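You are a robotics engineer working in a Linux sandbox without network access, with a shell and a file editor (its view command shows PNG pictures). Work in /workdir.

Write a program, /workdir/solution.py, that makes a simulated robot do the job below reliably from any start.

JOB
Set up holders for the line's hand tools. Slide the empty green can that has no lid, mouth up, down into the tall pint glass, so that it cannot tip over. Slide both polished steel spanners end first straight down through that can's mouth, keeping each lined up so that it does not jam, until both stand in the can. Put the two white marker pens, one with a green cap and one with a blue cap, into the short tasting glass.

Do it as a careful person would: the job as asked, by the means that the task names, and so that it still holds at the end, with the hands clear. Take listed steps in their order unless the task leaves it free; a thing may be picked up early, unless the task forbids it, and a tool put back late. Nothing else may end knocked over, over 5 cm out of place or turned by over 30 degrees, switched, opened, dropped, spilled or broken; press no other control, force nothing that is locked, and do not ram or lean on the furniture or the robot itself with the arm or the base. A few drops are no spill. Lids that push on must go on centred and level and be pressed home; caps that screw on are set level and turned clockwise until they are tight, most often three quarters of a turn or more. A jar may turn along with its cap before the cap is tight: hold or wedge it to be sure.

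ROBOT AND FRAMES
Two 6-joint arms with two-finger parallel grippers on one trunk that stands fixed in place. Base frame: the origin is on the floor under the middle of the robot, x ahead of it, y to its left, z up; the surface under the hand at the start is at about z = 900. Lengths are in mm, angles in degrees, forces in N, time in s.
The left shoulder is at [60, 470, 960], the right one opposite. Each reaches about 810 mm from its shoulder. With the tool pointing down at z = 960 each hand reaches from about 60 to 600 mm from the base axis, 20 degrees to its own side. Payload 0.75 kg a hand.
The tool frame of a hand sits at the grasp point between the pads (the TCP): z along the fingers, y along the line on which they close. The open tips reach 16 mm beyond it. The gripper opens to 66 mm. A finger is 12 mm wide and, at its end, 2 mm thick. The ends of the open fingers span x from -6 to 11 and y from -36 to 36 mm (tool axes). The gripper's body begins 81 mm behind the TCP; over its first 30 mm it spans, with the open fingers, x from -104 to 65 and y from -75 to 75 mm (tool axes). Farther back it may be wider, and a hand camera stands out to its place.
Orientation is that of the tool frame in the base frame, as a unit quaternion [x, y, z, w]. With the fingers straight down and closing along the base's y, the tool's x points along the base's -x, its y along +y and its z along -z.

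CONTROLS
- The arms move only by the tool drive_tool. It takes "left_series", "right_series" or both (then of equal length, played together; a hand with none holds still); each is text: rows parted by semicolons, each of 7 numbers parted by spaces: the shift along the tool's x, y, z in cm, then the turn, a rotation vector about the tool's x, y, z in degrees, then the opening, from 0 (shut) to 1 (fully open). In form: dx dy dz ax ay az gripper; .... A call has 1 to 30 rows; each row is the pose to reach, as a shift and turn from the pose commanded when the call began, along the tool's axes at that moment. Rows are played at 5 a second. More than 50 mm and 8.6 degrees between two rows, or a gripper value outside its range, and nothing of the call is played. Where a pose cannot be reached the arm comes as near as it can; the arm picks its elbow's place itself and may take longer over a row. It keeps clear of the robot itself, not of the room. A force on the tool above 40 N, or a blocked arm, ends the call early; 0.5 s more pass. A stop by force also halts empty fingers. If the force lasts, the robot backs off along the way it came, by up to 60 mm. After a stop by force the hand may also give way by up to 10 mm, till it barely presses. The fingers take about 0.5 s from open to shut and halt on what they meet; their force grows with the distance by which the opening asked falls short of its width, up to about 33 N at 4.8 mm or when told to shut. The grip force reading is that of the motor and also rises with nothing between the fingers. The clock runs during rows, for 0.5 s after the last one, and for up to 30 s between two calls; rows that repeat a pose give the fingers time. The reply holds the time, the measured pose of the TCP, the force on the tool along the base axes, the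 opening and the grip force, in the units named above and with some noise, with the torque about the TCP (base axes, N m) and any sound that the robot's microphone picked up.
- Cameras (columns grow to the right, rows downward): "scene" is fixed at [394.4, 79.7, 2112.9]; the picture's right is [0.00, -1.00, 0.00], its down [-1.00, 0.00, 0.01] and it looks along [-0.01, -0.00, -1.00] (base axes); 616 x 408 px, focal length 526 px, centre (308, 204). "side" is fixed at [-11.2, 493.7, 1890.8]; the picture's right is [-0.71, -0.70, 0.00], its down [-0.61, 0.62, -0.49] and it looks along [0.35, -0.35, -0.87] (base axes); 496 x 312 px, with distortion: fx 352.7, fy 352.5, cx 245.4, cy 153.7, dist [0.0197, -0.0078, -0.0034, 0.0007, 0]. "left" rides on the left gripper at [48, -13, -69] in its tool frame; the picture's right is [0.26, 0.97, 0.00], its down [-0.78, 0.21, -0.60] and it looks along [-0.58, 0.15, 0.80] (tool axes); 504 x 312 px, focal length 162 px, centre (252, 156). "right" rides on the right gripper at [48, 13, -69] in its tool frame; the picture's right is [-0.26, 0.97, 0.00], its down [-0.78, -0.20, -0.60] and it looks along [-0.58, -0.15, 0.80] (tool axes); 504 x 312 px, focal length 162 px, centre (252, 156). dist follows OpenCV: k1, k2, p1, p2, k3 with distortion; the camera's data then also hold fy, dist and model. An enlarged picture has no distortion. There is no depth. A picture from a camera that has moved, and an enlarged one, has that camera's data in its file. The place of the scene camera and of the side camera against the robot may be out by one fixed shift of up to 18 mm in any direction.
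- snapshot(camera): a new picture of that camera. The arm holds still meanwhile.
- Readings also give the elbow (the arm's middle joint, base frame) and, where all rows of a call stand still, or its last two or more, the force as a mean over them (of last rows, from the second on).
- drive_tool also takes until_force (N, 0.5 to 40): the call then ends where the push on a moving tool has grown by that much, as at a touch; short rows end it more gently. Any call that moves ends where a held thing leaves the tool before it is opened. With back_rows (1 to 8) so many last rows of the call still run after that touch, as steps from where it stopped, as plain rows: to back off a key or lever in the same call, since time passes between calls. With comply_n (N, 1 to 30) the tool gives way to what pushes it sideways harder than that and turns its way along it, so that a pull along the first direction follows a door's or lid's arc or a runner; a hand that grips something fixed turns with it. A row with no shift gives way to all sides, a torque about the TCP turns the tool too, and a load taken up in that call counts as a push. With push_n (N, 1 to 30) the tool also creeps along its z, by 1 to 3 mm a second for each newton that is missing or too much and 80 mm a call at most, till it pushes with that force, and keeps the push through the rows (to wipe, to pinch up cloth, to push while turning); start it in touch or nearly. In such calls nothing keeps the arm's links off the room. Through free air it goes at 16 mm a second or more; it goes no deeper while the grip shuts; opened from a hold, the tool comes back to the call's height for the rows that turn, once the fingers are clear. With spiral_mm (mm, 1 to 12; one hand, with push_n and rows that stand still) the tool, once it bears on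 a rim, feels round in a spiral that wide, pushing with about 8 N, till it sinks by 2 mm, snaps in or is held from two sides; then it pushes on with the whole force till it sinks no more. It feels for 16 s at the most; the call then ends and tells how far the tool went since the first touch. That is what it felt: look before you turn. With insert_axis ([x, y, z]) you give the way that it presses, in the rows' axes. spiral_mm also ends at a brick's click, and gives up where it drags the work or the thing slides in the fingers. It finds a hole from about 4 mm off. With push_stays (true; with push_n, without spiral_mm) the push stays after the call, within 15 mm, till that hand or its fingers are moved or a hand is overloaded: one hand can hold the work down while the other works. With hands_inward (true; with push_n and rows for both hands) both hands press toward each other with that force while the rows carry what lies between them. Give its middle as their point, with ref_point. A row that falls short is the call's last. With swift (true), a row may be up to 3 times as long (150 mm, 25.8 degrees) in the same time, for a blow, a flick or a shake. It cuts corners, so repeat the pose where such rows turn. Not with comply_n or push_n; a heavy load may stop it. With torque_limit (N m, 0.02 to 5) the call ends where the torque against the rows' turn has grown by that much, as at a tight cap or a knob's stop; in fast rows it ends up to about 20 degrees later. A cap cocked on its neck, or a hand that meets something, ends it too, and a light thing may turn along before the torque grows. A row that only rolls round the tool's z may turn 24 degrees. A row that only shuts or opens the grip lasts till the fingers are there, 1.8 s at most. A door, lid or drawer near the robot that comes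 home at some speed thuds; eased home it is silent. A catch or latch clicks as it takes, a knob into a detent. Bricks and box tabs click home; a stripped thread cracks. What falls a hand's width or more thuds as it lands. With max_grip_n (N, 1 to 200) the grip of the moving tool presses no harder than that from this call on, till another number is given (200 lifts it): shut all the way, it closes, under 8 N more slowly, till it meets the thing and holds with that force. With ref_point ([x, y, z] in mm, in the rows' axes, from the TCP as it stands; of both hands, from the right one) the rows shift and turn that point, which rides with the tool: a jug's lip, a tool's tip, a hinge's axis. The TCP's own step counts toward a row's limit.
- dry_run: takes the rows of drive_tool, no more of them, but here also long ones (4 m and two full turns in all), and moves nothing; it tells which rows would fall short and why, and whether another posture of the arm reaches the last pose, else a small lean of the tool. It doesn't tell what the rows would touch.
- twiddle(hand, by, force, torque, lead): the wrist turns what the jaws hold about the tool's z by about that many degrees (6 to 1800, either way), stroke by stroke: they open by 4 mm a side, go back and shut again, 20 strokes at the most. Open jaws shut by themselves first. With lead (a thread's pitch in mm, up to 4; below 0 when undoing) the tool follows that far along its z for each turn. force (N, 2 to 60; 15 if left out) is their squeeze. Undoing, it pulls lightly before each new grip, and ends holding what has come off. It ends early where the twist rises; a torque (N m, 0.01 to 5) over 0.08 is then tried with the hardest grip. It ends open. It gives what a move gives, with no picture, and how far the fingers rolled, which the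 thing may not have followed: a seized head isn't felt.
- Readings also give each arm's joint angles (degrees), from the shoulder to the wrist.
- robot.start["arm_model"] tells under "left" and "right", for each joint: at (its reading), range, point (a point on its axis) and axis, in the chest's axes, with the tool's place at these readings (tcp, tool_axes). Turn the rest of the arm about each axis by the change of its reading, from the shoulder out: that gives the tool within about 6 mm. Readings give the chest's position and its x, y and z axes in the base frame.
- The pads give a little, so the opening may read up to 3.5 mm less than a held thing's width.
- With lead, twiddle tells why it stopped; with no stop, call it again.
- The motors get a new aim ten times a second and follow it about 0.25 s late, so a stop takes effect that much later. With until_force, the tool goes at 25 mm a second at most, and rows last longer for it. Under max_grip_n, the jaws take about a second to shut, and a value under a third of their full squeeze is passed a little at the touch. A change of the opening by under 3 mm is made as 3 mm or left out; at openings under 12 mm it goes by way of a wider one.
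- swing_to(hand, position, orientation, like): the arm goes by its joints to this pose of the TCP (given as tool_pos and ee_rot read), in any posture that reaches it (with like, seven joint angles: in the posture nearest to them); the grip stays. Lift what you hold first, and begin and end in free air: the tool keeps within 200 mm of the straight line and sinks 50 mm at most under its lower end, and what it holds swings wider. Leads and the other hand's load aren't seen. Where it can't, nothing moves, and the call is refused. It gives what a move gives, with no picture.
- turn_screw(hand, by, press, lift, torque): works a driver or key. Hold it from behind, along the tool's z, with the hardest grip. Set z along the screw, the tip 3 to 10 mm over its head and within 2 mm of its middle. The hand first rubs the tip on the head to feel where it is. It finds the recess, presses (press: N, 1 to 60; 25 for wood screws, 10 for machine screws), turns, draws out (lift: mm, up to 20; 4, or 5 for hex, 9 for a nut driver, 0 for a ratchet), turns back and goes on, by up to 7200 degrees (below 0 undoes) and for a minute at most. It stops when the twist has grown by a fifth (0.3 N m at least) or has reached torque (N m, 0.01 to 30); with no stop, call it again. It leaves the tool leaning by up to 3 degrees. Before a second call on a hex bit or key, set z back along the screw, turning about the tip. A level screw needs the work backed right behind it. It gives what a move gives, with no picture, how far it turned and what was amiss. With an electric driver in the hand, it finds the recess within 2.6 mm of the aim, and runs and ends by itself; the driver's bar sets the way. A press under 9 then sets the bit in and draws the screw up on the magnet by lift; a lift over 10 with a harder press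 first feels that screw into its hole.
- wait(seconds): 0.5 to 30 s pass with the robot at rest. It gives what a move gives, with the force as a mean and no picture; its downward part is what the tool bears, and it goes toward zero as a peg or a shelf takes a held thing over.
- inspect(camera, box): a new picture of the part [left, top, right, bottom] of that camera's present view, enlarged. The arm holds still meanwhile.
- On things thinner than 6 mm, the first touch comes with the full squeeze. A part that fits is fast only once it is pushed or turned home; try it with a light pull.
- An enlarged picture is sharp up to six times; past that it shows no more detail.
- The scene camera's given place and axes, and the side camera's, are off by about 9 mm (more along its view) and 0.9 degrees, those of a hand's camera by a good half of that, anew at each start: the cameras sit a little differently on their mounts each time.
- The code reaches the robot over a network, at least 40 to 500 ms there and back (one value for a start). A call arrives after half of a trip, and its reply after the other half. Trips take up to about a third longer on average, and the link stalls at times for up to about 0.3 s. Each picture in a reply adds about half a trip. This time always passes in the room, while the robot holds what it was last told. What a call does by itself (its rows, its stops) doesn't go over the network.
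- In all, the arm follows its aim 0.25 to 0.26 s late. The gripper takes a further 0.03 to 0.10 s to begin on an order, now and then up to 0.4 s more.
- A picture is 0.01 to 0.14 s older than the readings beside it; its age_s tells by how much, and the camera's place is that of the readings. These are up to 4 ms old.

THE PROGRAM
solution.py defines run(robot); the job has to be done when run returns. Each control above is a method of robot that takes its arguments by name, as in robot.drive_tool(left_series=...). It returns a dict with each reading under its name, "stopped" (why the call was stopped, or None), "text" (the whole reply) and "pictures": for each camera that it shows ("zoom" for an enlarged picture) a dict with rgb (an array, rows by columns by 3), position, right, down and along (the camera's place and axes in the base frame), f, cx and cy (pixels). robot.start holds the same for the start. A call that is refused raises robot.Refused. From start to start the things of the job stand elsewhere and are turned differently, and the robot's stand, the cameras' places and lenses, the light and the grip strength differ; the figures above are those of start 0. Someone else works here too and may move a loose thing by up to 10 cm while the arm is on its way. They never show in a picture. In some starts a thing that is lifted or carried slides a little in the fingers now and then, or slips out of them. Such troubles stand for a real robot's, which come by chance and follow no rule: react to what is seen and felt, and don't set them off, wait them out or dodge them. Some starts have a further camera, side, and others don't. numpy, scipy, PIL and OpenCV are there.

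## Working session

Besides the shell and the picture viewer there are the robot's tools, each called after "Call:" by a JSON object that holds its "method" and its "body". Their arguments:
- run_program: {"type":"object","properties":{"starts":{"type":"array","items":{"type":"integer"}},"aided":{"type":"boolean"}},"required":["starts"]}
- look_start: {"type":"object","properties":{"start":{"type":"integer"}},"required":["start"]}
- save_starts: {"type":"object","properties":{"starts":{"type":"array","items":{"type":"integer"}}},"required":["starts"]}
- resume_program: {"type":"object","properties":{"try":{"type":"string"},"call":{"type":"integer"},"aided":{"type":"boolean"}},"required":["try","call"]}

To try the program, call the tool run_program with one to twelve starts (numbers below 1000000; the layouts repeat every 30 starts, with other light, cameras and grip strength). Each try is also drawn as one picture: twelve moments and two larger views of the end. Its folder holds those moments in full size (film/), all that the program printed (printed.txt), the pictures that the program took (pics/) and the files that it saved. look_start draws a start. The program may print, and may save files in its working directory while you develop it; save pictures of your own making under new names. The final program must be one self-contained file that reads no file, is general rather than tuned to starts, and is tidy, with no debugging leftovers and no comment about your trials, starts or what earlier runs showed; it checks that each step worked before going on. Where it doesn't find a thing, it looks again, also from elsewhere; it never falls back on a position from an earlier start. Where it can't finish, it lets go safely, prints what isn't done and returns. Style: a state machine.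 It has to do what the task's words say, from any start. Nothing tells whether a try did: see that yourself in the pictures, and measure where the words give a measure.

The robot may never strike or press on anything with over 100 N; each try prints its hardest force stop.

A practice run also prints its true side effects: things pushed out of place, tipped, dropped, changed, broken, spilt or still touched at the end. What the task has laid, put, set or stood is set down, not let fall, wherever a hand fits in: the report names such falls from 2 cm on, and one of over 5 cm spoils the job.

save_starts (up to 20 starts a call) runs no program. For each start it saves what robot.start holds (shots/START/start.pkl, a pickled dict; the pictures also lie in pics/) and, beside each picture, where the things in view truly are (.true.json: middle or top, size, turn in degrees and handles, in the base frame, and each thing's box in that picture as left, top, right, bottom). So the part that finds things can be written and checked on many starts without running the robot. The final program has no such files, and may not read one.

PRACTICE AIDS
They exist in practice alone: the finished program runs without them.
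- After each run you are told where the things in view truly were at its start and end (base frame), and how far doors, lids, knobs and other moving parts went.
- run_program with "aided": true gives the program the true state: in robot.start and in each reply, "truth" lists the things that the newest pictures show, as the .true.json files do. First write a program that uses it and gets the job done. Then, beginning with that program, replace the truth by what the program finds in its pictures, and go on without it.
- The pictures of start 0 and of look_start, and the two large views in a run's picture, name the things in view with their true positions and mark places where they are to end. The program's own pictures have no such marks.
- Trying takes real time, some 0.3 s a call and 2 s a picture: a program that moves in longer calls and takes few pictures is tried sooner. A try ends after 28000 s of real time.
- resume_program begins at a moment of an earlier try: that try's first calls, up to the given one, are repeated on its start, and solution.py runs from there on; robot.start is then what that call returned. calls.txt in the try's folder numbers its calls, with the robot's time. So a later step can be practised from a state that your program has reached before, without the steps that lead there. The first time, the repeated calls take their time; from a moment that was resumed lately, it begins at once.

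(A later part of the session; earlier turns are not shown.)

View /workdir/view/a.png

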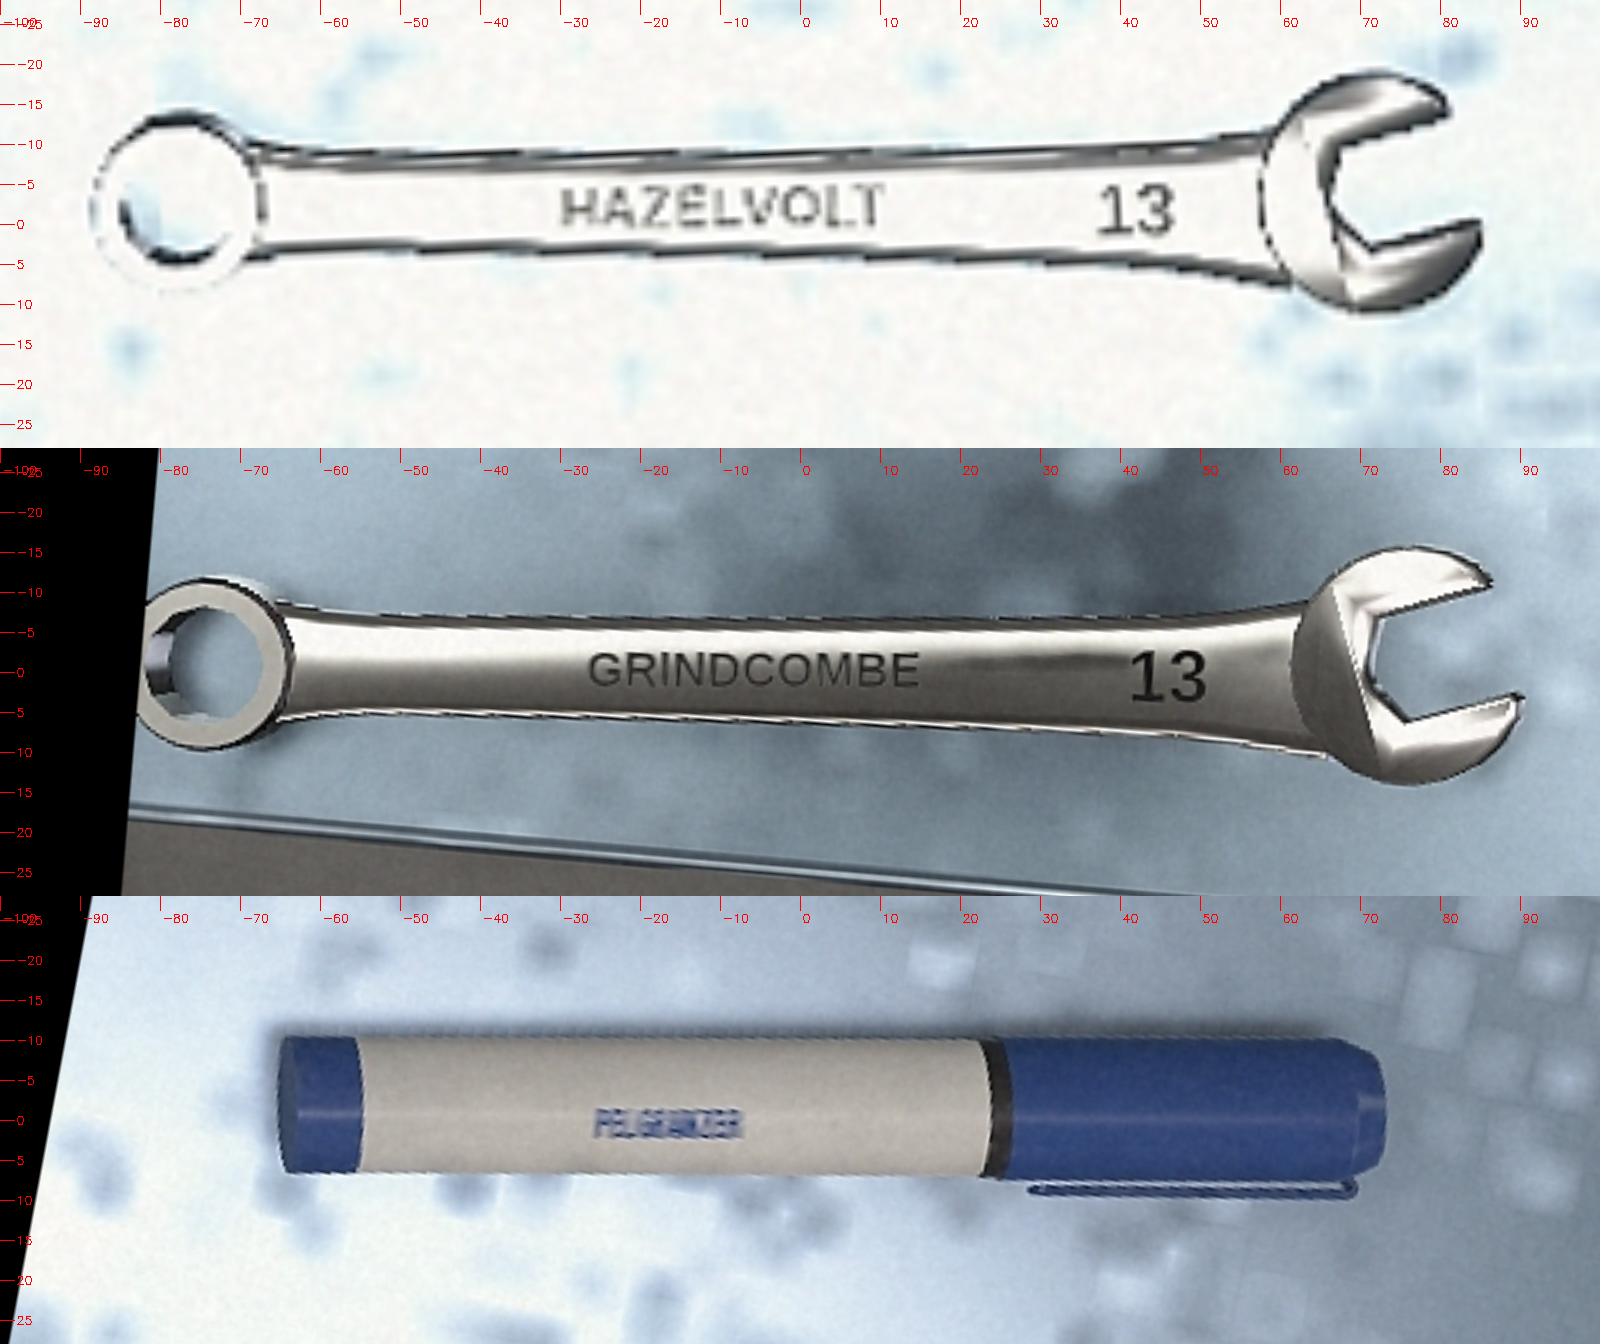

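```bash
cd /workdir; ls; ls src dev exp runs; cat src/00_head.py src/10_geometry.py
```

```text
dev
exp
pics
runs
shots
solution.py
src
start0
view
dev:
ba.py
base0.py
fitbox.py
lag.py
load.py
mk.sh
mont.py
ortho.py
ov.py
summ.py
tex.py

exp:
e1.py
e2.py
e3.py

runs:
003_start0
004_start0
005_start0
005_start1
005_start2
006_start0
006_start6

src:
00_head.py
10_geometry.py
20_arm.py
30_cameras.py
"""Sets up tool holders: can into pint glass, spanners into the can, pens into the tasting glass."""

import copy
import itertools
import math

import cv2
import numpy as np
from scipy.optimize import least_squares
from scipy.spatial.transform import Rotation

# ---------------------------------------------------------------- geometry

EX, EY, UP = np.eye(3)
TABLE = 900.0


def unit(v):
    v = np.asarray(v, float)
    return v / np.linalg.norm(v, axis=-1, keepdims=True)


def turn(axis, degrees):
    """Matrix of a turn about a unit axis."""
    x, y, z = axis
    c, s = math.cos(math.radians(degrees)), math.sin(math.radians(degrees))
    k = 1 - c
    return np.array([[c + x * x * k, x * y * k - z * s, x * z * k + y * s],
                     [x * y * k + z * s, c + y * y * k, y * z * k - x * s],
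                     [x * z * k - y * s, y * z * k + x * s, c + z * z * k]])


def spin(vector):
    """Matrix of a rotation vector in degrees."""
    angle = math.sqrt(vector[0] ** 2 + vector[1] ** 2 + vector[2] ** 2)
    return turn(np.asarray(vector) / angle, angle) if angle > 1e-9 else np.eye(3)


def spin_of(matrix):
    return Rotation.from_matrix(matrix).as_rotvec(degrees=True)


def pose(position=(0, 0, 0), axes=None):
    matrix = np.eye(4)
    matrix[:3, 3] = position
    if axes is not None:
        matrix[:3, :3] = axes
    return matrix


def inverse(frame):
    return pose(-frame[:3, :3].T @ frame[:3, 3], frame[:3, :3].T)


def place(frame, points):
    """Points of a frame in the frame's parent."""
    return np.asarray(points, float) @ frame[:3, :3].T + frame[:3, 3]


def shifted(frame, shift):
    return pose(frame[:3, 3] + shift, frame[:3, :3])


def nudge(six):
    """Small pose from a shift and a rotation vector."""
    return pose(six[:3], spin(six[3:]))


def blend(a, b, share):
    """Pose on the straight way from a to b."""
    swivel = spin(spin_of(b[:3, :3] @ a[:3, :3].T) * share)
    return pose(a[:3, 3] + (b[:3, 3] - a[:3, 3]) * share, swivel @ a[:3, :3])


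def heading(degrees):
    return np.array([math.cos(math.radians(degrees)), math.sin(math.radians(degrees)), 0.0])


def bearing(v):
    return math.degrees(math.atan2(v[1], v[0]))


def wrap(degrees):
    return (degrees + 180) % 360 - 180


def angle_between(a, b):
    return math.degrees(math.acos(np.clip(unit(a) @ unit(b), -1, 1)))


def tool_axes(yaw, pitch, roll=0.0):
    """Fingers raised by pitch from straight down toward the heading yaw."""
    return turn(UP, yaw) @ turn(EY, 180 - pitch) @ turn(UP, roll)


class View:
    """A picture with the pose of its camera (axes: right, down, along)."""

    def __init__(self, rgb, frame, f, centre):
        self.rgb, self.frame, self.f, self.centre = rgb, frame, f, np.asarray(centre, float)

    @classmethod
    def of(cls, picture):
        axes = np.column_stack([picture["right"], picture["down"], picture["along"]])
        frame = pose(picture["position"], Rotation.from_matrix(axes).as_matrix())
        return cls(picture["rgb"], frame, picture["f"], (picture["cx"], picture["cy"]))

    @property
    def eye(self):
        return self.frame[:3, 3]

    @property
    def size(self):
        return np.array(self.rgb.shape[1::-1], float)

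    def moved(self, frame):
        other = copy.copy(self)
        other.frame = frame
        return other

    def project(self, points):
        local = (np.asarray(points, float) - self.eye) @ self.frame[:3, :3]
        return self.centre + self.f * local[..., :2] / np.maximum(local[..., 2:], 1e-3)

    def rays(self, pixels):
        flat = (np.asarray(pixels, float) - self.centre) / self.f
        return flat @ self.frame[:3, :2].T + self.frame[:3, 2]

    def on_level(self, pixels, z):
        rays = self.rays(pixels)
        return self.eye + rays * (z - self.eye[2]) / rays[..., 2:]

    def sample(self, image, points):
        """Values of an image of this view where a grid of points shows; 0 outside."""
        pixels = np.clip(self.project(points) - 0.5, -9, 9999).astype(np.float32)
        return cv2.remap(image, pixels[..., 0], pixels[..., 1], cv2.INTER_LINEAR)


def level_grid(low, high, step, z):
    """Points of a level rectangle; rows run along x, columns along y."""
    x, y = np.meshgrid(np.arange(low[0], high[0], step), np.arange(low[1], high[1], step), indexing="ij")
    return np.stack([x, y, np.full_like(x, z)], -1)
```

```bash
cd /workdir; cat src/20_arm.py src/30_cameras.py exp/e3.py; cat dev/load.py dev/mont.py dev/mk.sh dev/summ.py
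```

```text
# -------------------------------------------------------------------- arms

class Trouble(Exception):
    """A step did not go as it should."""


JOINTS = [0, 1, 3, 4, 5, 6]                     # readings that belong to the six joints
WRIST_TO_TOOL = turn(EY, 90)
FRICTION = np.array([0.10, 0.85, 0.33, 0.12, 0.18, 0.18])   # degrees that a moving joint trails
GIVE = np.array([0.0, 0.225, 0.10, 0.5, 0.5, 0.0])          # degrees of sag for a N m
ERROR_SPREAD = np.array([2.5] * 6 + [6, 6, 4, 0.3, 0.3, 0.01] + [3] * 3 + [0.4] * 3)


class Arm:
    """One arm. Poses are true poses; joint angles are those that the motors read."""

    def __init__(self, robot, name):
        self.robot, self.name = robot, name
        model = robot.start["arm_model"][name]
        points = np.array(model["point"]) + robot.start["chest position"]
        axes, at = np.array(model["axis"]), np.array(model["at"])
        tcp = np.array(model["tcp"]) + robot.start["chest position"]
        upper, fore = points[3] - points[1], points[5] - points[3]
        self.shoulder = points[1]
        self.side = math.copysign(1, self.shoulder[1])
        self.lengths = [np.linalg.norm(v) for v in (upper, fore, tcp - points[5])]
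        self.crank = math.degrees(math.atan2(upper[0], upper[2])) - at[1]
        self.signs = np.sign([axes[0, 2], 1, 1, axes[4] @ fore, 1, axes[6] @ (tcp - points[5])])
        self.limits = np.array(model["range"])[JOINTS]
        self.errors = np.zeros(len(ERROR_SPREAD))   # joint offsets, shoulder mount, camera mount
        self.read(robot.start)
        self.command = self.read_pose(self.q)
        self.direction, self.bias = np.zeros(6), np.zeros(6)
        self.grip, self.load = 1.0, 0.0
        self.lens = View.of(robot.start["pictures"][name])
        self.camera = inverse(self.command) @ self.lens.frame

    # kinematics

    def links(self, q):
        """Elbow, wrist and tool pose of the ideal arm."""
        a = q * self.signs
        waist = turn(UP, a[0])
        elbow = self.shoulder + waist @ turn(EY, a[1] + self.crank)[:, 2] * self.lengths[0]
        fore = waist @ turn(EY, a[1] + a[2] - 90)
        wrist = elbow + fore[:, 0] * self.lengths[1]
        axes = fore @ turn(EX, a[3]) @ turn(EY, a[4]) @ turn(EX, a[5]) @ WRIST_TO_TOOL
        return elbow, wrist, pose(wrist + axes[:, 2] * self.lengths[2], axes)

    def read_pose(self, q):
        return self.links(q)[2]

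    def mount(self, errors):
        return pose(self.shoulder) @ nudge(errors[6:12]) @ pose(-self.shoulder)

    def pose_at(self, q, errors=None):
        errors = self.errors if errors is None else errors
        return self.mount(errors) @ self.read_pose(q + errors[:6])

    def camera_frame(self, q, read_frame, errors=None):
        """True pose of the hand's camera, from the pose that came with its picture."""
        errors = self.errors if errors is None else errors
        return self.pose_at(q, errors) @ inverse(self.read_pose(q)) @ read_frame @ nudge(errors[12:])

    def postures(self, goal, margin=3.0):
        """The joint angles that reach a pose, elbow up: one set for each way to hold the wrist."""
        goal = inverse(self.mount(self.errors)) @ goal
        upper, fore, hand = self.lengths
        w = goal[:3, 3] - goal[:3, 2] * hand - self.shoulder
        reach = np.linalg.norm(w)
        if not 150 < reach < upper + fore - 5:
            return []
        lean = math.degrees(math.atan2(math.hypot(w[0], w[1]), w[2])
                            - math.acos((upper ** 2 + reach ** 2 - fore ** 2) / (2 * upper * reach)))
        bend = math.degrees(math.acos((reach ** 2 - upper ** 2 - fore ** 2) / (2 * upper * fore)))
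        m = (turn(UP, bearing(w)) @ turn(EY, lean + bend - 90)).T @ goal[:3, :3] @ WRIST_TO_TOOL.T
        pitch = math.degrees(math.acos(max(-1.0, min(1.0, m[0, 0]))))
        found = []
        for s in (1, -1):
            angles = [bearing(w), lean - self.crank, bend + self.crank,
                      math.degrees(math.atan2(s * m[1, 0], -s * m[2, 0])), s * pitch,
                      math.degrees(math.atan2(s * m[0, 1], s * m[0, 2]))]
            q = np.array(angles) * self.signs - self.errors[:6]
            if np.all(q > self.limits[:, 0] + margin) and np.all(q < self.limits[:, 1] - margin):
                found.append(q)
        return found

    def posture_near(self, goal, near, margin=1.5):
        """The posture for a pose that follows on from a neighbouring one, or None."""
        close = [q for q in self.postures(goal, margin) if np.abs(q - near).max() < 60]
        return close[0] if close else None

    def straight(self, q, goal, step=15.0, turn_step=4.0):
        """Postures along the straight way from a posture to a pose, or None."""
        begin = self.pose_at(q)
        count = max(1, math.ceil(np.linalg.norm(goal[:3, 3] - begin[:3, 3]) / step),
                    math.ceil(np.linalg.norm(spin_of(goal[:3, :3] @ begin[:3, :3].T)) / turn_step))
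        path = []
        for i in range(count):
            q = self.posture_near(blend(begin, goal, (i + 1) / count), q)
            if q is None:
                return None
            path.append(q)
        return path

    def sag(self, q):
        """Degrees by which gravity holds each joint off its command."""
        elbow, wrist, tool = self.links(q)
        a = q * self.signs
        fore = turn(UP, a[0]) @ turn(EY, a[1] + a[2] - 90)
        hinges = {1: (self.shoulder, fore[:, 1]), 2: (elbow, fore[:, 1]),
                  3: (wrist, fore[:, 0] * self.signs[3]), 4: (wrist, fore @ turn(EX, a[3])[:, 1])}
        masses = [((self.shoulder + elbow) / 2, 0.8, 1), ((elbow + wrist) / 2, 0.75, 2),
                  (0.6 * wrist + 0.4 * tool[:3, 3], 0.75, 4), (tool[:3, 3], self.load, 4)]
        torque = np.zeros(6)
        for j, (point, axis) in hinges.items():
            lever = sum(mass * (centre - point) for centre, mass, last in masses if last >= j)
            torque[j] = 0.00981 * (lever[0] * axis[1] - lever[1] * axis[0])
        return GIVE * torque

    # readings and moves

    def read(self, reply):
        self.q = np.array(reply[self.name + "_joint angles"])[JOINTS]
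        self.opening = reply[self.name + "_opening"]
        self.force = np.array(reply[self.name + "_ft_force"])
        self.stopped = reply["stopped"]
        miss = np.array(reply[self.name + "_tool_pos"]) - self.read_pose(self.q)[:3, 3]
        self.pose = shifted(self.pose_at(self.q), miss)

    def wait(self, seconds=0.5):
        self.read(self.robot.wait(seconds=seconds))

    def aim(self, q, direction):
        """The pose to command so that the soft joints come to q, moving in that direction."""
        q = q - self.sag(q) + FRICTION * direction + self.bias
        return self.read_pose(np.clip(q, self.limits[:, 0] + 0.5, self.limits[:, 1] - 0.5))

    def check_stop(self):
        if self.stopped:
            self.goal = self.q.copy()
            self.direction = np.zeros(6)
            self.command = self.read_pose(self.q)
            raise Trouble(f"the {self.name} arm was stopped: {self.stopped}")

    def play(self, aims, **options):
        """Drives through poses of the ideal arm, in as many rows and calls as it takes."""
        rows, last = [], self.command
        for aim in aims:
            way = inverse(last) @ aim
            count = max(1, math.ceil(np.linalg.norm(way[:3, 3]) / 45),
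                        math.ceil(np.linalg.norm(spin_of(way[:3, :3])) / 8))
            rows += [blend(last, aim, (i + 1) / count) for i in range(count)]
            last = aim
        for first in range(0, len(rows), 30):
            steps = [inverse(self.command) @ row for row in rows[first:first + 30]]
            series = ";".join(" ".join(f"{x:.4f}" for x in (*(step[:3, 3] / 10), *spin_of(step[:3, :3]), self.grip))
                              for step in steps)
            self.read(self.robot.drive_tool(**{self.name + "_series": series}, **options))
            self.check_stop()
            self.command = self.command @ steps[-1]

    def follow(self, path):
        """Goes through closely spaced postures, leading each joint by its friction."""
        aims, last = [], self.q
        for q in path:
            moving = np.abs(q - last) > 0.03
            self.direction = np.where(moving, np.sign(q - last), 0.0)
            aims.append(self.aim(q, self.direction))
            last = q
        self.goal = last
        self.play(aims + aims[-1:])

    def swing(self, q):
        """Goes to a posture by the joints."""
        self.bias = np.zeros(6)
        self.direction = np.where(np.abs(q - self.q) > 0.5, np.sign(q - self.q), 0.0)
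        aim = self.aim(q, self.direction)
        try:
            reply = self.robot.swing_to(hand=self.name, position=aim[:3, 3].tolist(),
                                        orientation=Rotation.from_matrix(aim[:3, :3]).as_quat().tolist(),
                                        like=np.insert(q, 2, 0).tolist())
        except self.robot.Refused as refusal:
            raise Trouble(f"the {self.name} arm cannot swing there: {refusal}") from None
        self.read(reply)
        self.check_stop()
        self.command, self.goal = aim, q

    def rest(self):
        """Takes the lead off the joints, so that they do not creep on."""
        self.direction = np.zeros(6)
        self.play([self.aim(self.goal, self.direction)])

    def miss(self):
        return self.pose_at(self.goal)[:3, 3] - self.pose[:3, 3]

    def settle(self, within=1.0, tries=5):
        """Corrects until the tool is that near its goal; tells whether it is."""
        for _ in range(tries):
            gap = self.goal - self.q
            if np.linalg.norm(self.miss()) < within and np.abs(gap).max() < 0.6:
                return True
            off = np.abs(gap) > np.array([0.06, 0.06, 0.08, 0.2, 0.15, 0.3])
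            same = off & (np.sign(gap) == self.direction)
            self.bias = np.clip(self.bias + np.where(same, gap, 0.5 * gap * off), -1.5, 1.5)
            self.direction = np.where(off, np.sign(gap), 0.0)
            self.play([self.aim(self.goal, 0.8 * self.direction)] * 2)
        return np.linalg.norm(self.miss()) < within

    def glide(self, goal, step=15.0):
        """Moves the tool straight to a pose, by step mm in a row."""
        path = self.straight(self.goal, goal, step, step / 3)
        if path is None:
            raise Trouble(f"the {self.name} arm cannot go straight on from here")
        self.follow(path)

    def set_grip(self, width, force=200):
        """Opens to a width in mm, or shuts with that force when the width is 0."""
        self.grip = min(width / 66, 1.0)
        self.play([self.command] * (7 if width == 0 else 3), max_grip_n=force)


# ------------------------------------------------- cameras and calibration

WORK_LOW, WORK_HIGH = np.array([200.0, -490.0]), np.array([820.0, 520.0])
SCENE_SPREAD = np.array([7, 7, 10, 0.7, 0.7, 0.7])
GRAIN_GRID = level_grid(WORK_LOW, WORK_HIGH, 1.5, TABLE)


def grain_map(view):
    """The speckle of the bench seen from above, evened out in contrast, and where it is usable."""
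    detail = view.f / abs(view.eye[2] - TABLE) * 1.5
    rgb = cv2.GaussianBlur(view.rgb, (0, 0), max(0.3, 0.35 * detail))
    rgb = view.sample(rgb, GRAIN_GRID).astype(np.float32)
    grey = rgb @ np.float32([0.5, 0.35, 0.15])
    usable = ((grey > 80) & (rgb[..., 2] > rgb[..., 0] - 12)).astype(np.uint8)
    usable = cv2.erode(usable, np.ones((5, 5), np.uint8)).astype(np.float32)

    def mean(image, sigma):
        return cv2.GaussianBlur(image * usable, (0, 0), sigma) / (cv2.GaussianBlur(usable, (0, 0), sigma) + 1e-3)

    grain = (mean(grey, 1.0) - mean(grey, 4.0)) * usable
    return np.clip(grain / np.sqrt(mean(grain ** 2, 7.0) + 1.0), -2.5, 2.5), usable


def peak_offset(before, at, after):
    curve = before - 2 * at + after
    return 0.5 * (before - after) / curve if curve < 0 else 0.0


def match_grain(reference, view, reach, half=20):
    """Patches of bench in a view: their pixels, and where they lie in the reference map.

    The speckle turns from light to dark near glare, so either sign of the correlation counts."""
    grain, usable = grain_map(view)
    padded = cv2.copyMakeBorder(reference, reach, reach, reach, reach, cv2.BORDER_CONSTANT, value=0)
    side = 2 * half + 1
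    energy = cv2.boxFilter(padded ** 2, -1, (side, side), normalize=False) + 0.1 * side ** 2
    seen, known = [], []
    for i, j in itertools.product(range(half, grain.shape[0] - half, half), range(half, grain.shape[1] - half, half)):
        window = np.s_[i - half:i + half + 1, j - half:j + half + 1]
        patch = grain[window]
        if usable[window].mean() < 0.75 or patch.std() < 0.35:
            continue
        fit = cv2.matchTemplate(padded[i - half:i + half + 1 + 2 * reach, j - half:j + half + 1 + 2 * reach],
                                patch, cv2.TM_CCORR)
        fit = np.abs(fit) / np.sqrt((patch ** 2).sum() * energy[i:i + 2 * reach + 1, j:j + 2 * reach + 1])
        u, v = np.unravel_index(fit.argmax(), fit.shape)
        if fit[u, v] > 0.35 and min(u, v) > 0 and max(u, v) < 2 * reach:
            shift = [u - reach + peak_offset(*fit[u - 1:u + 2, v]), v - reach + peak_offset(*fit[u, v - 1:v + 2]), 0]
            seen.append(GRAIN_GRID[i, j])
            known.append(GRAIN_GRID[i, j] + 1.5 * np.array(shift))
    return view.project(np.reshape(seen, (-1, 3))), np.reshape(known, (-1, 3))


def register(reference, view, reaches):
    """Lays a hand's picture on the reference map; gives the pixels and bench points that agree."""
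    weight = np.diag([0.05] * 3 + [0.12] * 3)
    chance = np.random.default_rng(0)
    error = np.zeros(6)
    for reach in reaches:
        pixels, points = match_grain(reference, view.moved(view.frame @ nudge(error)), reach)
        if len(points) < 12:
            return pixels[:0], points[:0]

        def misfit(x):
            return (view.moved(view.frame @ nudge(x)).on_level(pixels, TABLE) - points)[:, :2]

        if reach > 10:
            now = misfit(error)
            slope = np.stack([(misfit(error + d) - now) / 0.01 for d in np.eye(6) * 0.01], -1)
            picks = [chance.choice(len(points), 3, replace=False) for _ in range(300)]
            steps = [np.linalg.lstsq(np.vstack([*slope[k], weight]), -np.append(now[k], weight @ error), rcond=None)[0]
                     for k in picks]
            error = error + max(steps, key=lambda s: np.maximum(0, 36 - ((now + slope @ s) ** 2).sum(1)).sum())
        error = least_squares(lambda x: np.append(misfit(x), weight @ x), error, loss="cauchy", f_scale=1.5).x
    agree = np.linalg.norm(misfit(error), axis=1) < 3
    if agree.sum() < max(12, 0.6 * len(agree)):
        agree[:] = False
    return pixels[agree], points[agree]


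class Cameras:
    """Takes pictures, and gives them the true poses of their cameras once it is calibrated."""

    def __init__(self, robot, arms):
        self.robot, self.arms = robot, arms
        self.lens = View.of(robot.start["pictures"]["scene"])
        self.errors = np.zeros(6)
        self.reference = self.reference_view = None
        self.sightings = []

    def scene_frame(self, errors=None):
        return self.lens.frame @ nudge(self.errors if errors is None else errors)

    def enlarge(self, camera, box):
        """A picture of a part of a camera's view. Enlarged pictures are free of distortion."""
        return View.of(self.robot.inspect(camera=camera, box=[round(float(x)) for x in box])["pictures"]["zoom"])

    @staticmethod
    def box_around(lens, points, most):
        pixels = lens.project(points)
        low, high = np.clip(pixels.min(0), 0, lens.size), np.clip(pixels.max(0), 0, lens.size)
        half = lens.size / 2 * np.clip(((high - low) / lens.size).max(), 1 / most, 1)
        middle = np.clip((low + high) / 2, half, lens.size - half)
        return np.append(middle - half, middle + half)

    def scene_of(self, points):
        """The overhead picture of some points, as large as they allow."""
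        frame = self.scene_frame()
        return self.enlarge("scene", self.box_around(self.lens.moved(frame), points, 5)).moved(frame)

    def overview(self, times=3):
        """The work area from above, put together from enlarged tiles."""
        lens = self.lens.moved(self.scene_frame())
        width, height = (lens.size * times).astype(int)
        canvas = np.zeros((height, width, 3), np.uint8)
        wanted = lens.project(level_grid(WORK_LOW, WORK_HIGH, 20.0, TABLE + 60).reshape(-1, 3))
        tile = lens.size / times
        for corner in itertools.product(range(times), repeat=2):
            low = tile * corner
            if np.all((wanted > low) & (wanted < low + tile), axis=1).any():
                part = self.enlarge("scene", [*np.floor(low), *np.ceil(low + tile)])
                scale = lens.f * times / part.f
                shift = lens.centre * times - 0.5 - (part.centre - 0.5) * scale
                cv2.warpAffine(part.rgb, np.column_stack([np.eye(2) * scale, shift]), (width, height), dst=canvas,
                               flags=cv2.INTER_CUBIC, borderMode=cv2.BORDER_TRANSPARENT)
        return View(canvas, lens.frame, lens.f * times, lens.centre * times)

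    def hand_raw(self, arm, points=None, most=3.0):
        lens = arm.lens.moved(arm.pose @ arm.camera @ nudge(arm.errors[12:]))
        box = [0, 0, *lens.size] if points is None else self.box_around(lens, points, most)
        return self.enlarge(arm.name, box)

    def hand_of(self, arm, points=None, most=3.0):
        """A picture of a hand's camera: of some points, or its whole view."""
        view = self.hand_raw(arm, points, most)
        return view.moved(arm.camera_frame(arm.q, view.frame))

    def set_reference(self, overview):
        self.reference_view, self.reference = overview, grain_map(overview)[0]

    def sight(self, arm, reaches=(36, 7, 3)):
        """Notes how a hand's camera sees the bench from where it is; tells whether it could."""
        raw = self.hand_raw(arm)
        guess = self.reference_view.frame @ inverse(self.scene_frame()) @ arm.camera_frame(arm.q, raw.frame)
        pixels, points = register(self.reference, raw.moved(guess), reaches)
        if len(points):
            self.sightings.append((arm, arm.q, raw, pixels, self.reference_view.project(points)))
        return len(points) > 0

    def calibrate(self):
        """Fits the errors of joints and camera mounts to all sightings; gives each one's misfit in px."""
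        spread = np.concatenate([SCENE_SPREAD] + [ERROR_SPREAD] * len(self.arms))

        def part(x, arm):
            return x[6:].reshape(len(self.arms), -1)[self.arms.index(arm)]

        def misfits(x):
            scene = self.reference_view.moved(self.scene_frame(x[:6]))
            return [raw.moved(arm.camera_frame(q, raw.frame, part(x, arm))).project(scene.on_level(overhead, TABLE))
                    - pixels for arm, q, raw, pixels, overhead in self.sightings]

        begin = np.concatenate([self.errors] + [arm.errors for arm in self.arms])
        x = least_squares(lambda x: np.append(np.concatenate(misfits(x)), x / spread), begin,
                          x_scale=spread, loss="soft_l1", f_scale=0.7, max_nfev=15).x
        self.errors = x[:6]
        for arm in self.arms:
            arm.errors = part(x, arm)
            arm.pose = arm.pose_at(arm.q)
        return np.array([np.median(np.linalg.norm(m, axis=1)) for m in misfits(x)])


import pickle,time
CAL=[((330,300,1130),-25,5,0),((330,200,1130),-45,20,75),((300,60,1130),-35,25,-70),((520,60,1170),-42,45,150),((560,250,1230),-5,60,-140),((480,280,1130),-45,25,0),((400,130,1130),-75,35,10),((380,330,1130),-20,0,-125)]
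def run(robot):
    np.set_printoptions(precision=2,suppress=True,linewidth=200)
    arms=[Arm(robot,'left'),Arm(robot,'right')]; C=Cameras(robot,arms)
    t=time.time(); ov=C.overview(); C.set_reference(ov); print('overview',time.time()-t)
    for a in arms:
        home=a.q.copy(); s=a.side; o=''
        for p,yaw,pitch,roll in CAL:
            q=a.postures(pose([p[0],p[1]*s,p[2]],tool_axes(yaw*s,pitch,roll*s)))
            a.swing(min(q,key=lambda q:abs(q-a.q).max())); m0=a.miss(); a.rest(); m1=a.miss()
            ok=C.sight(a); o+=f' {len(C.sightings[-1][3]) if ok else 0}({np.linalg.norm(m0):.1f},{np.linalg.norm(m1):.1f})'
        a.swing(home); print(a.name,o,round(time.time()-t))
    print(C.calibrate(),round(time.time()-t))
    pickle.dump(dict(ov=ov.moved(C.scene_frame()).__dict__,truth=robot.start['truth'],err=[C.errors]+[a.errors for a in arms],
        hands=[(a.name,q,raw.moved(a.camera_frame(q,raw.frame)).__dict__) for a,q,raw,_,_ in C.sightings]),open('log.pkl','wb'))
import pickle,sys,glob,os
def load(g,pat='[0-3]*.py',extra=()):
    for f in sorted(glob.glob('/workdir/src/'+pat))+list(extra): exec(compile(open(f).read(),f,'exec'),g)
    g['np'].set_printoptions(precision=2,suppress=True,linewidth=200)
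class Rb:
    class Refused(Exception): pass
    def __init__(s,k): s.start=pickle.load(open(f'/workdir/shots/{k%30}/start.pkl','rb'))
def mkview(g,d):
    v=g['View'].__new__(g['View']); v.__dict__.update(d); return v
import sys,cv2,numpy as np
def mont(files,cols,out,scale=1.0,labels=None):
    ims=[cv2.imread(f) if isinstance(f,str) else f for f in files]
    if scale!=1: ims=[cv2.resize(i,None,fx=scale,fy=scale,interpolation=cv2.INTER_CUBIC if scale>1 else cv2.INTER_AREA) for i in ims]
    h=max(i.shape[0] for i in ims);w=max(i.shape[1] for i in ims)
    rows=(len(ims)+cols-1)//cols
    M=np.zeros((rows*h,cols*w,3),np.uint8)
    for k,i in enumerate(ims):
        r,c=divmod(k,cols);M[r*h:r*h+i.shape[0],c*w:c*w+i.shape[1]]=i
        if labels: cv2.putText(M,str(labels[k]),(c*w+4,r*h+16),0,0.5,(0,255,255),1)
    cv2.imwrite(out,M)
#!/bin/bash
cd /workdir; cat "$@" > solution.py
import json,pickle,glob,os,numpy as np
for s in sorted(int(x) for x in os.listdir('shots')):
    d=pickle.load(open(f'shots/{s}/start.pkl','rb'))
    T={}
    allt=[]
    for f in glob.glob(f'shots/{s}/pics/*.true.json'):
        for t in json.load(open(f))['things']:
            k=(t['name'],tuple(t['centre']))
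            if k not in T: T[k]=t
    sc=d['pictures']['scene']
    print(s,list(d['pictures']),'L',d['left_tool_pos'],'R',d['right_tool_pos'],'chest',d['chest position'],'cam',sc['position'],sc['f'],sc['rgb'].shape)
    for (n,c),t in sorted(T.items()):
        if n in('open can','sample glass','spanner','rail spanner','marker pen','tasting glass'):
            print('   ',n,c,t['size'],t['yaw'],t['foot_top_z'])
    print('    other:',[(n,c[:2]) for (n,c) in sorted(T) if n not in ('open can','sample glass','spanner','rail spanner','marker pen','tasting glass','can tab','green start button','red stop button','speed dial')])
```

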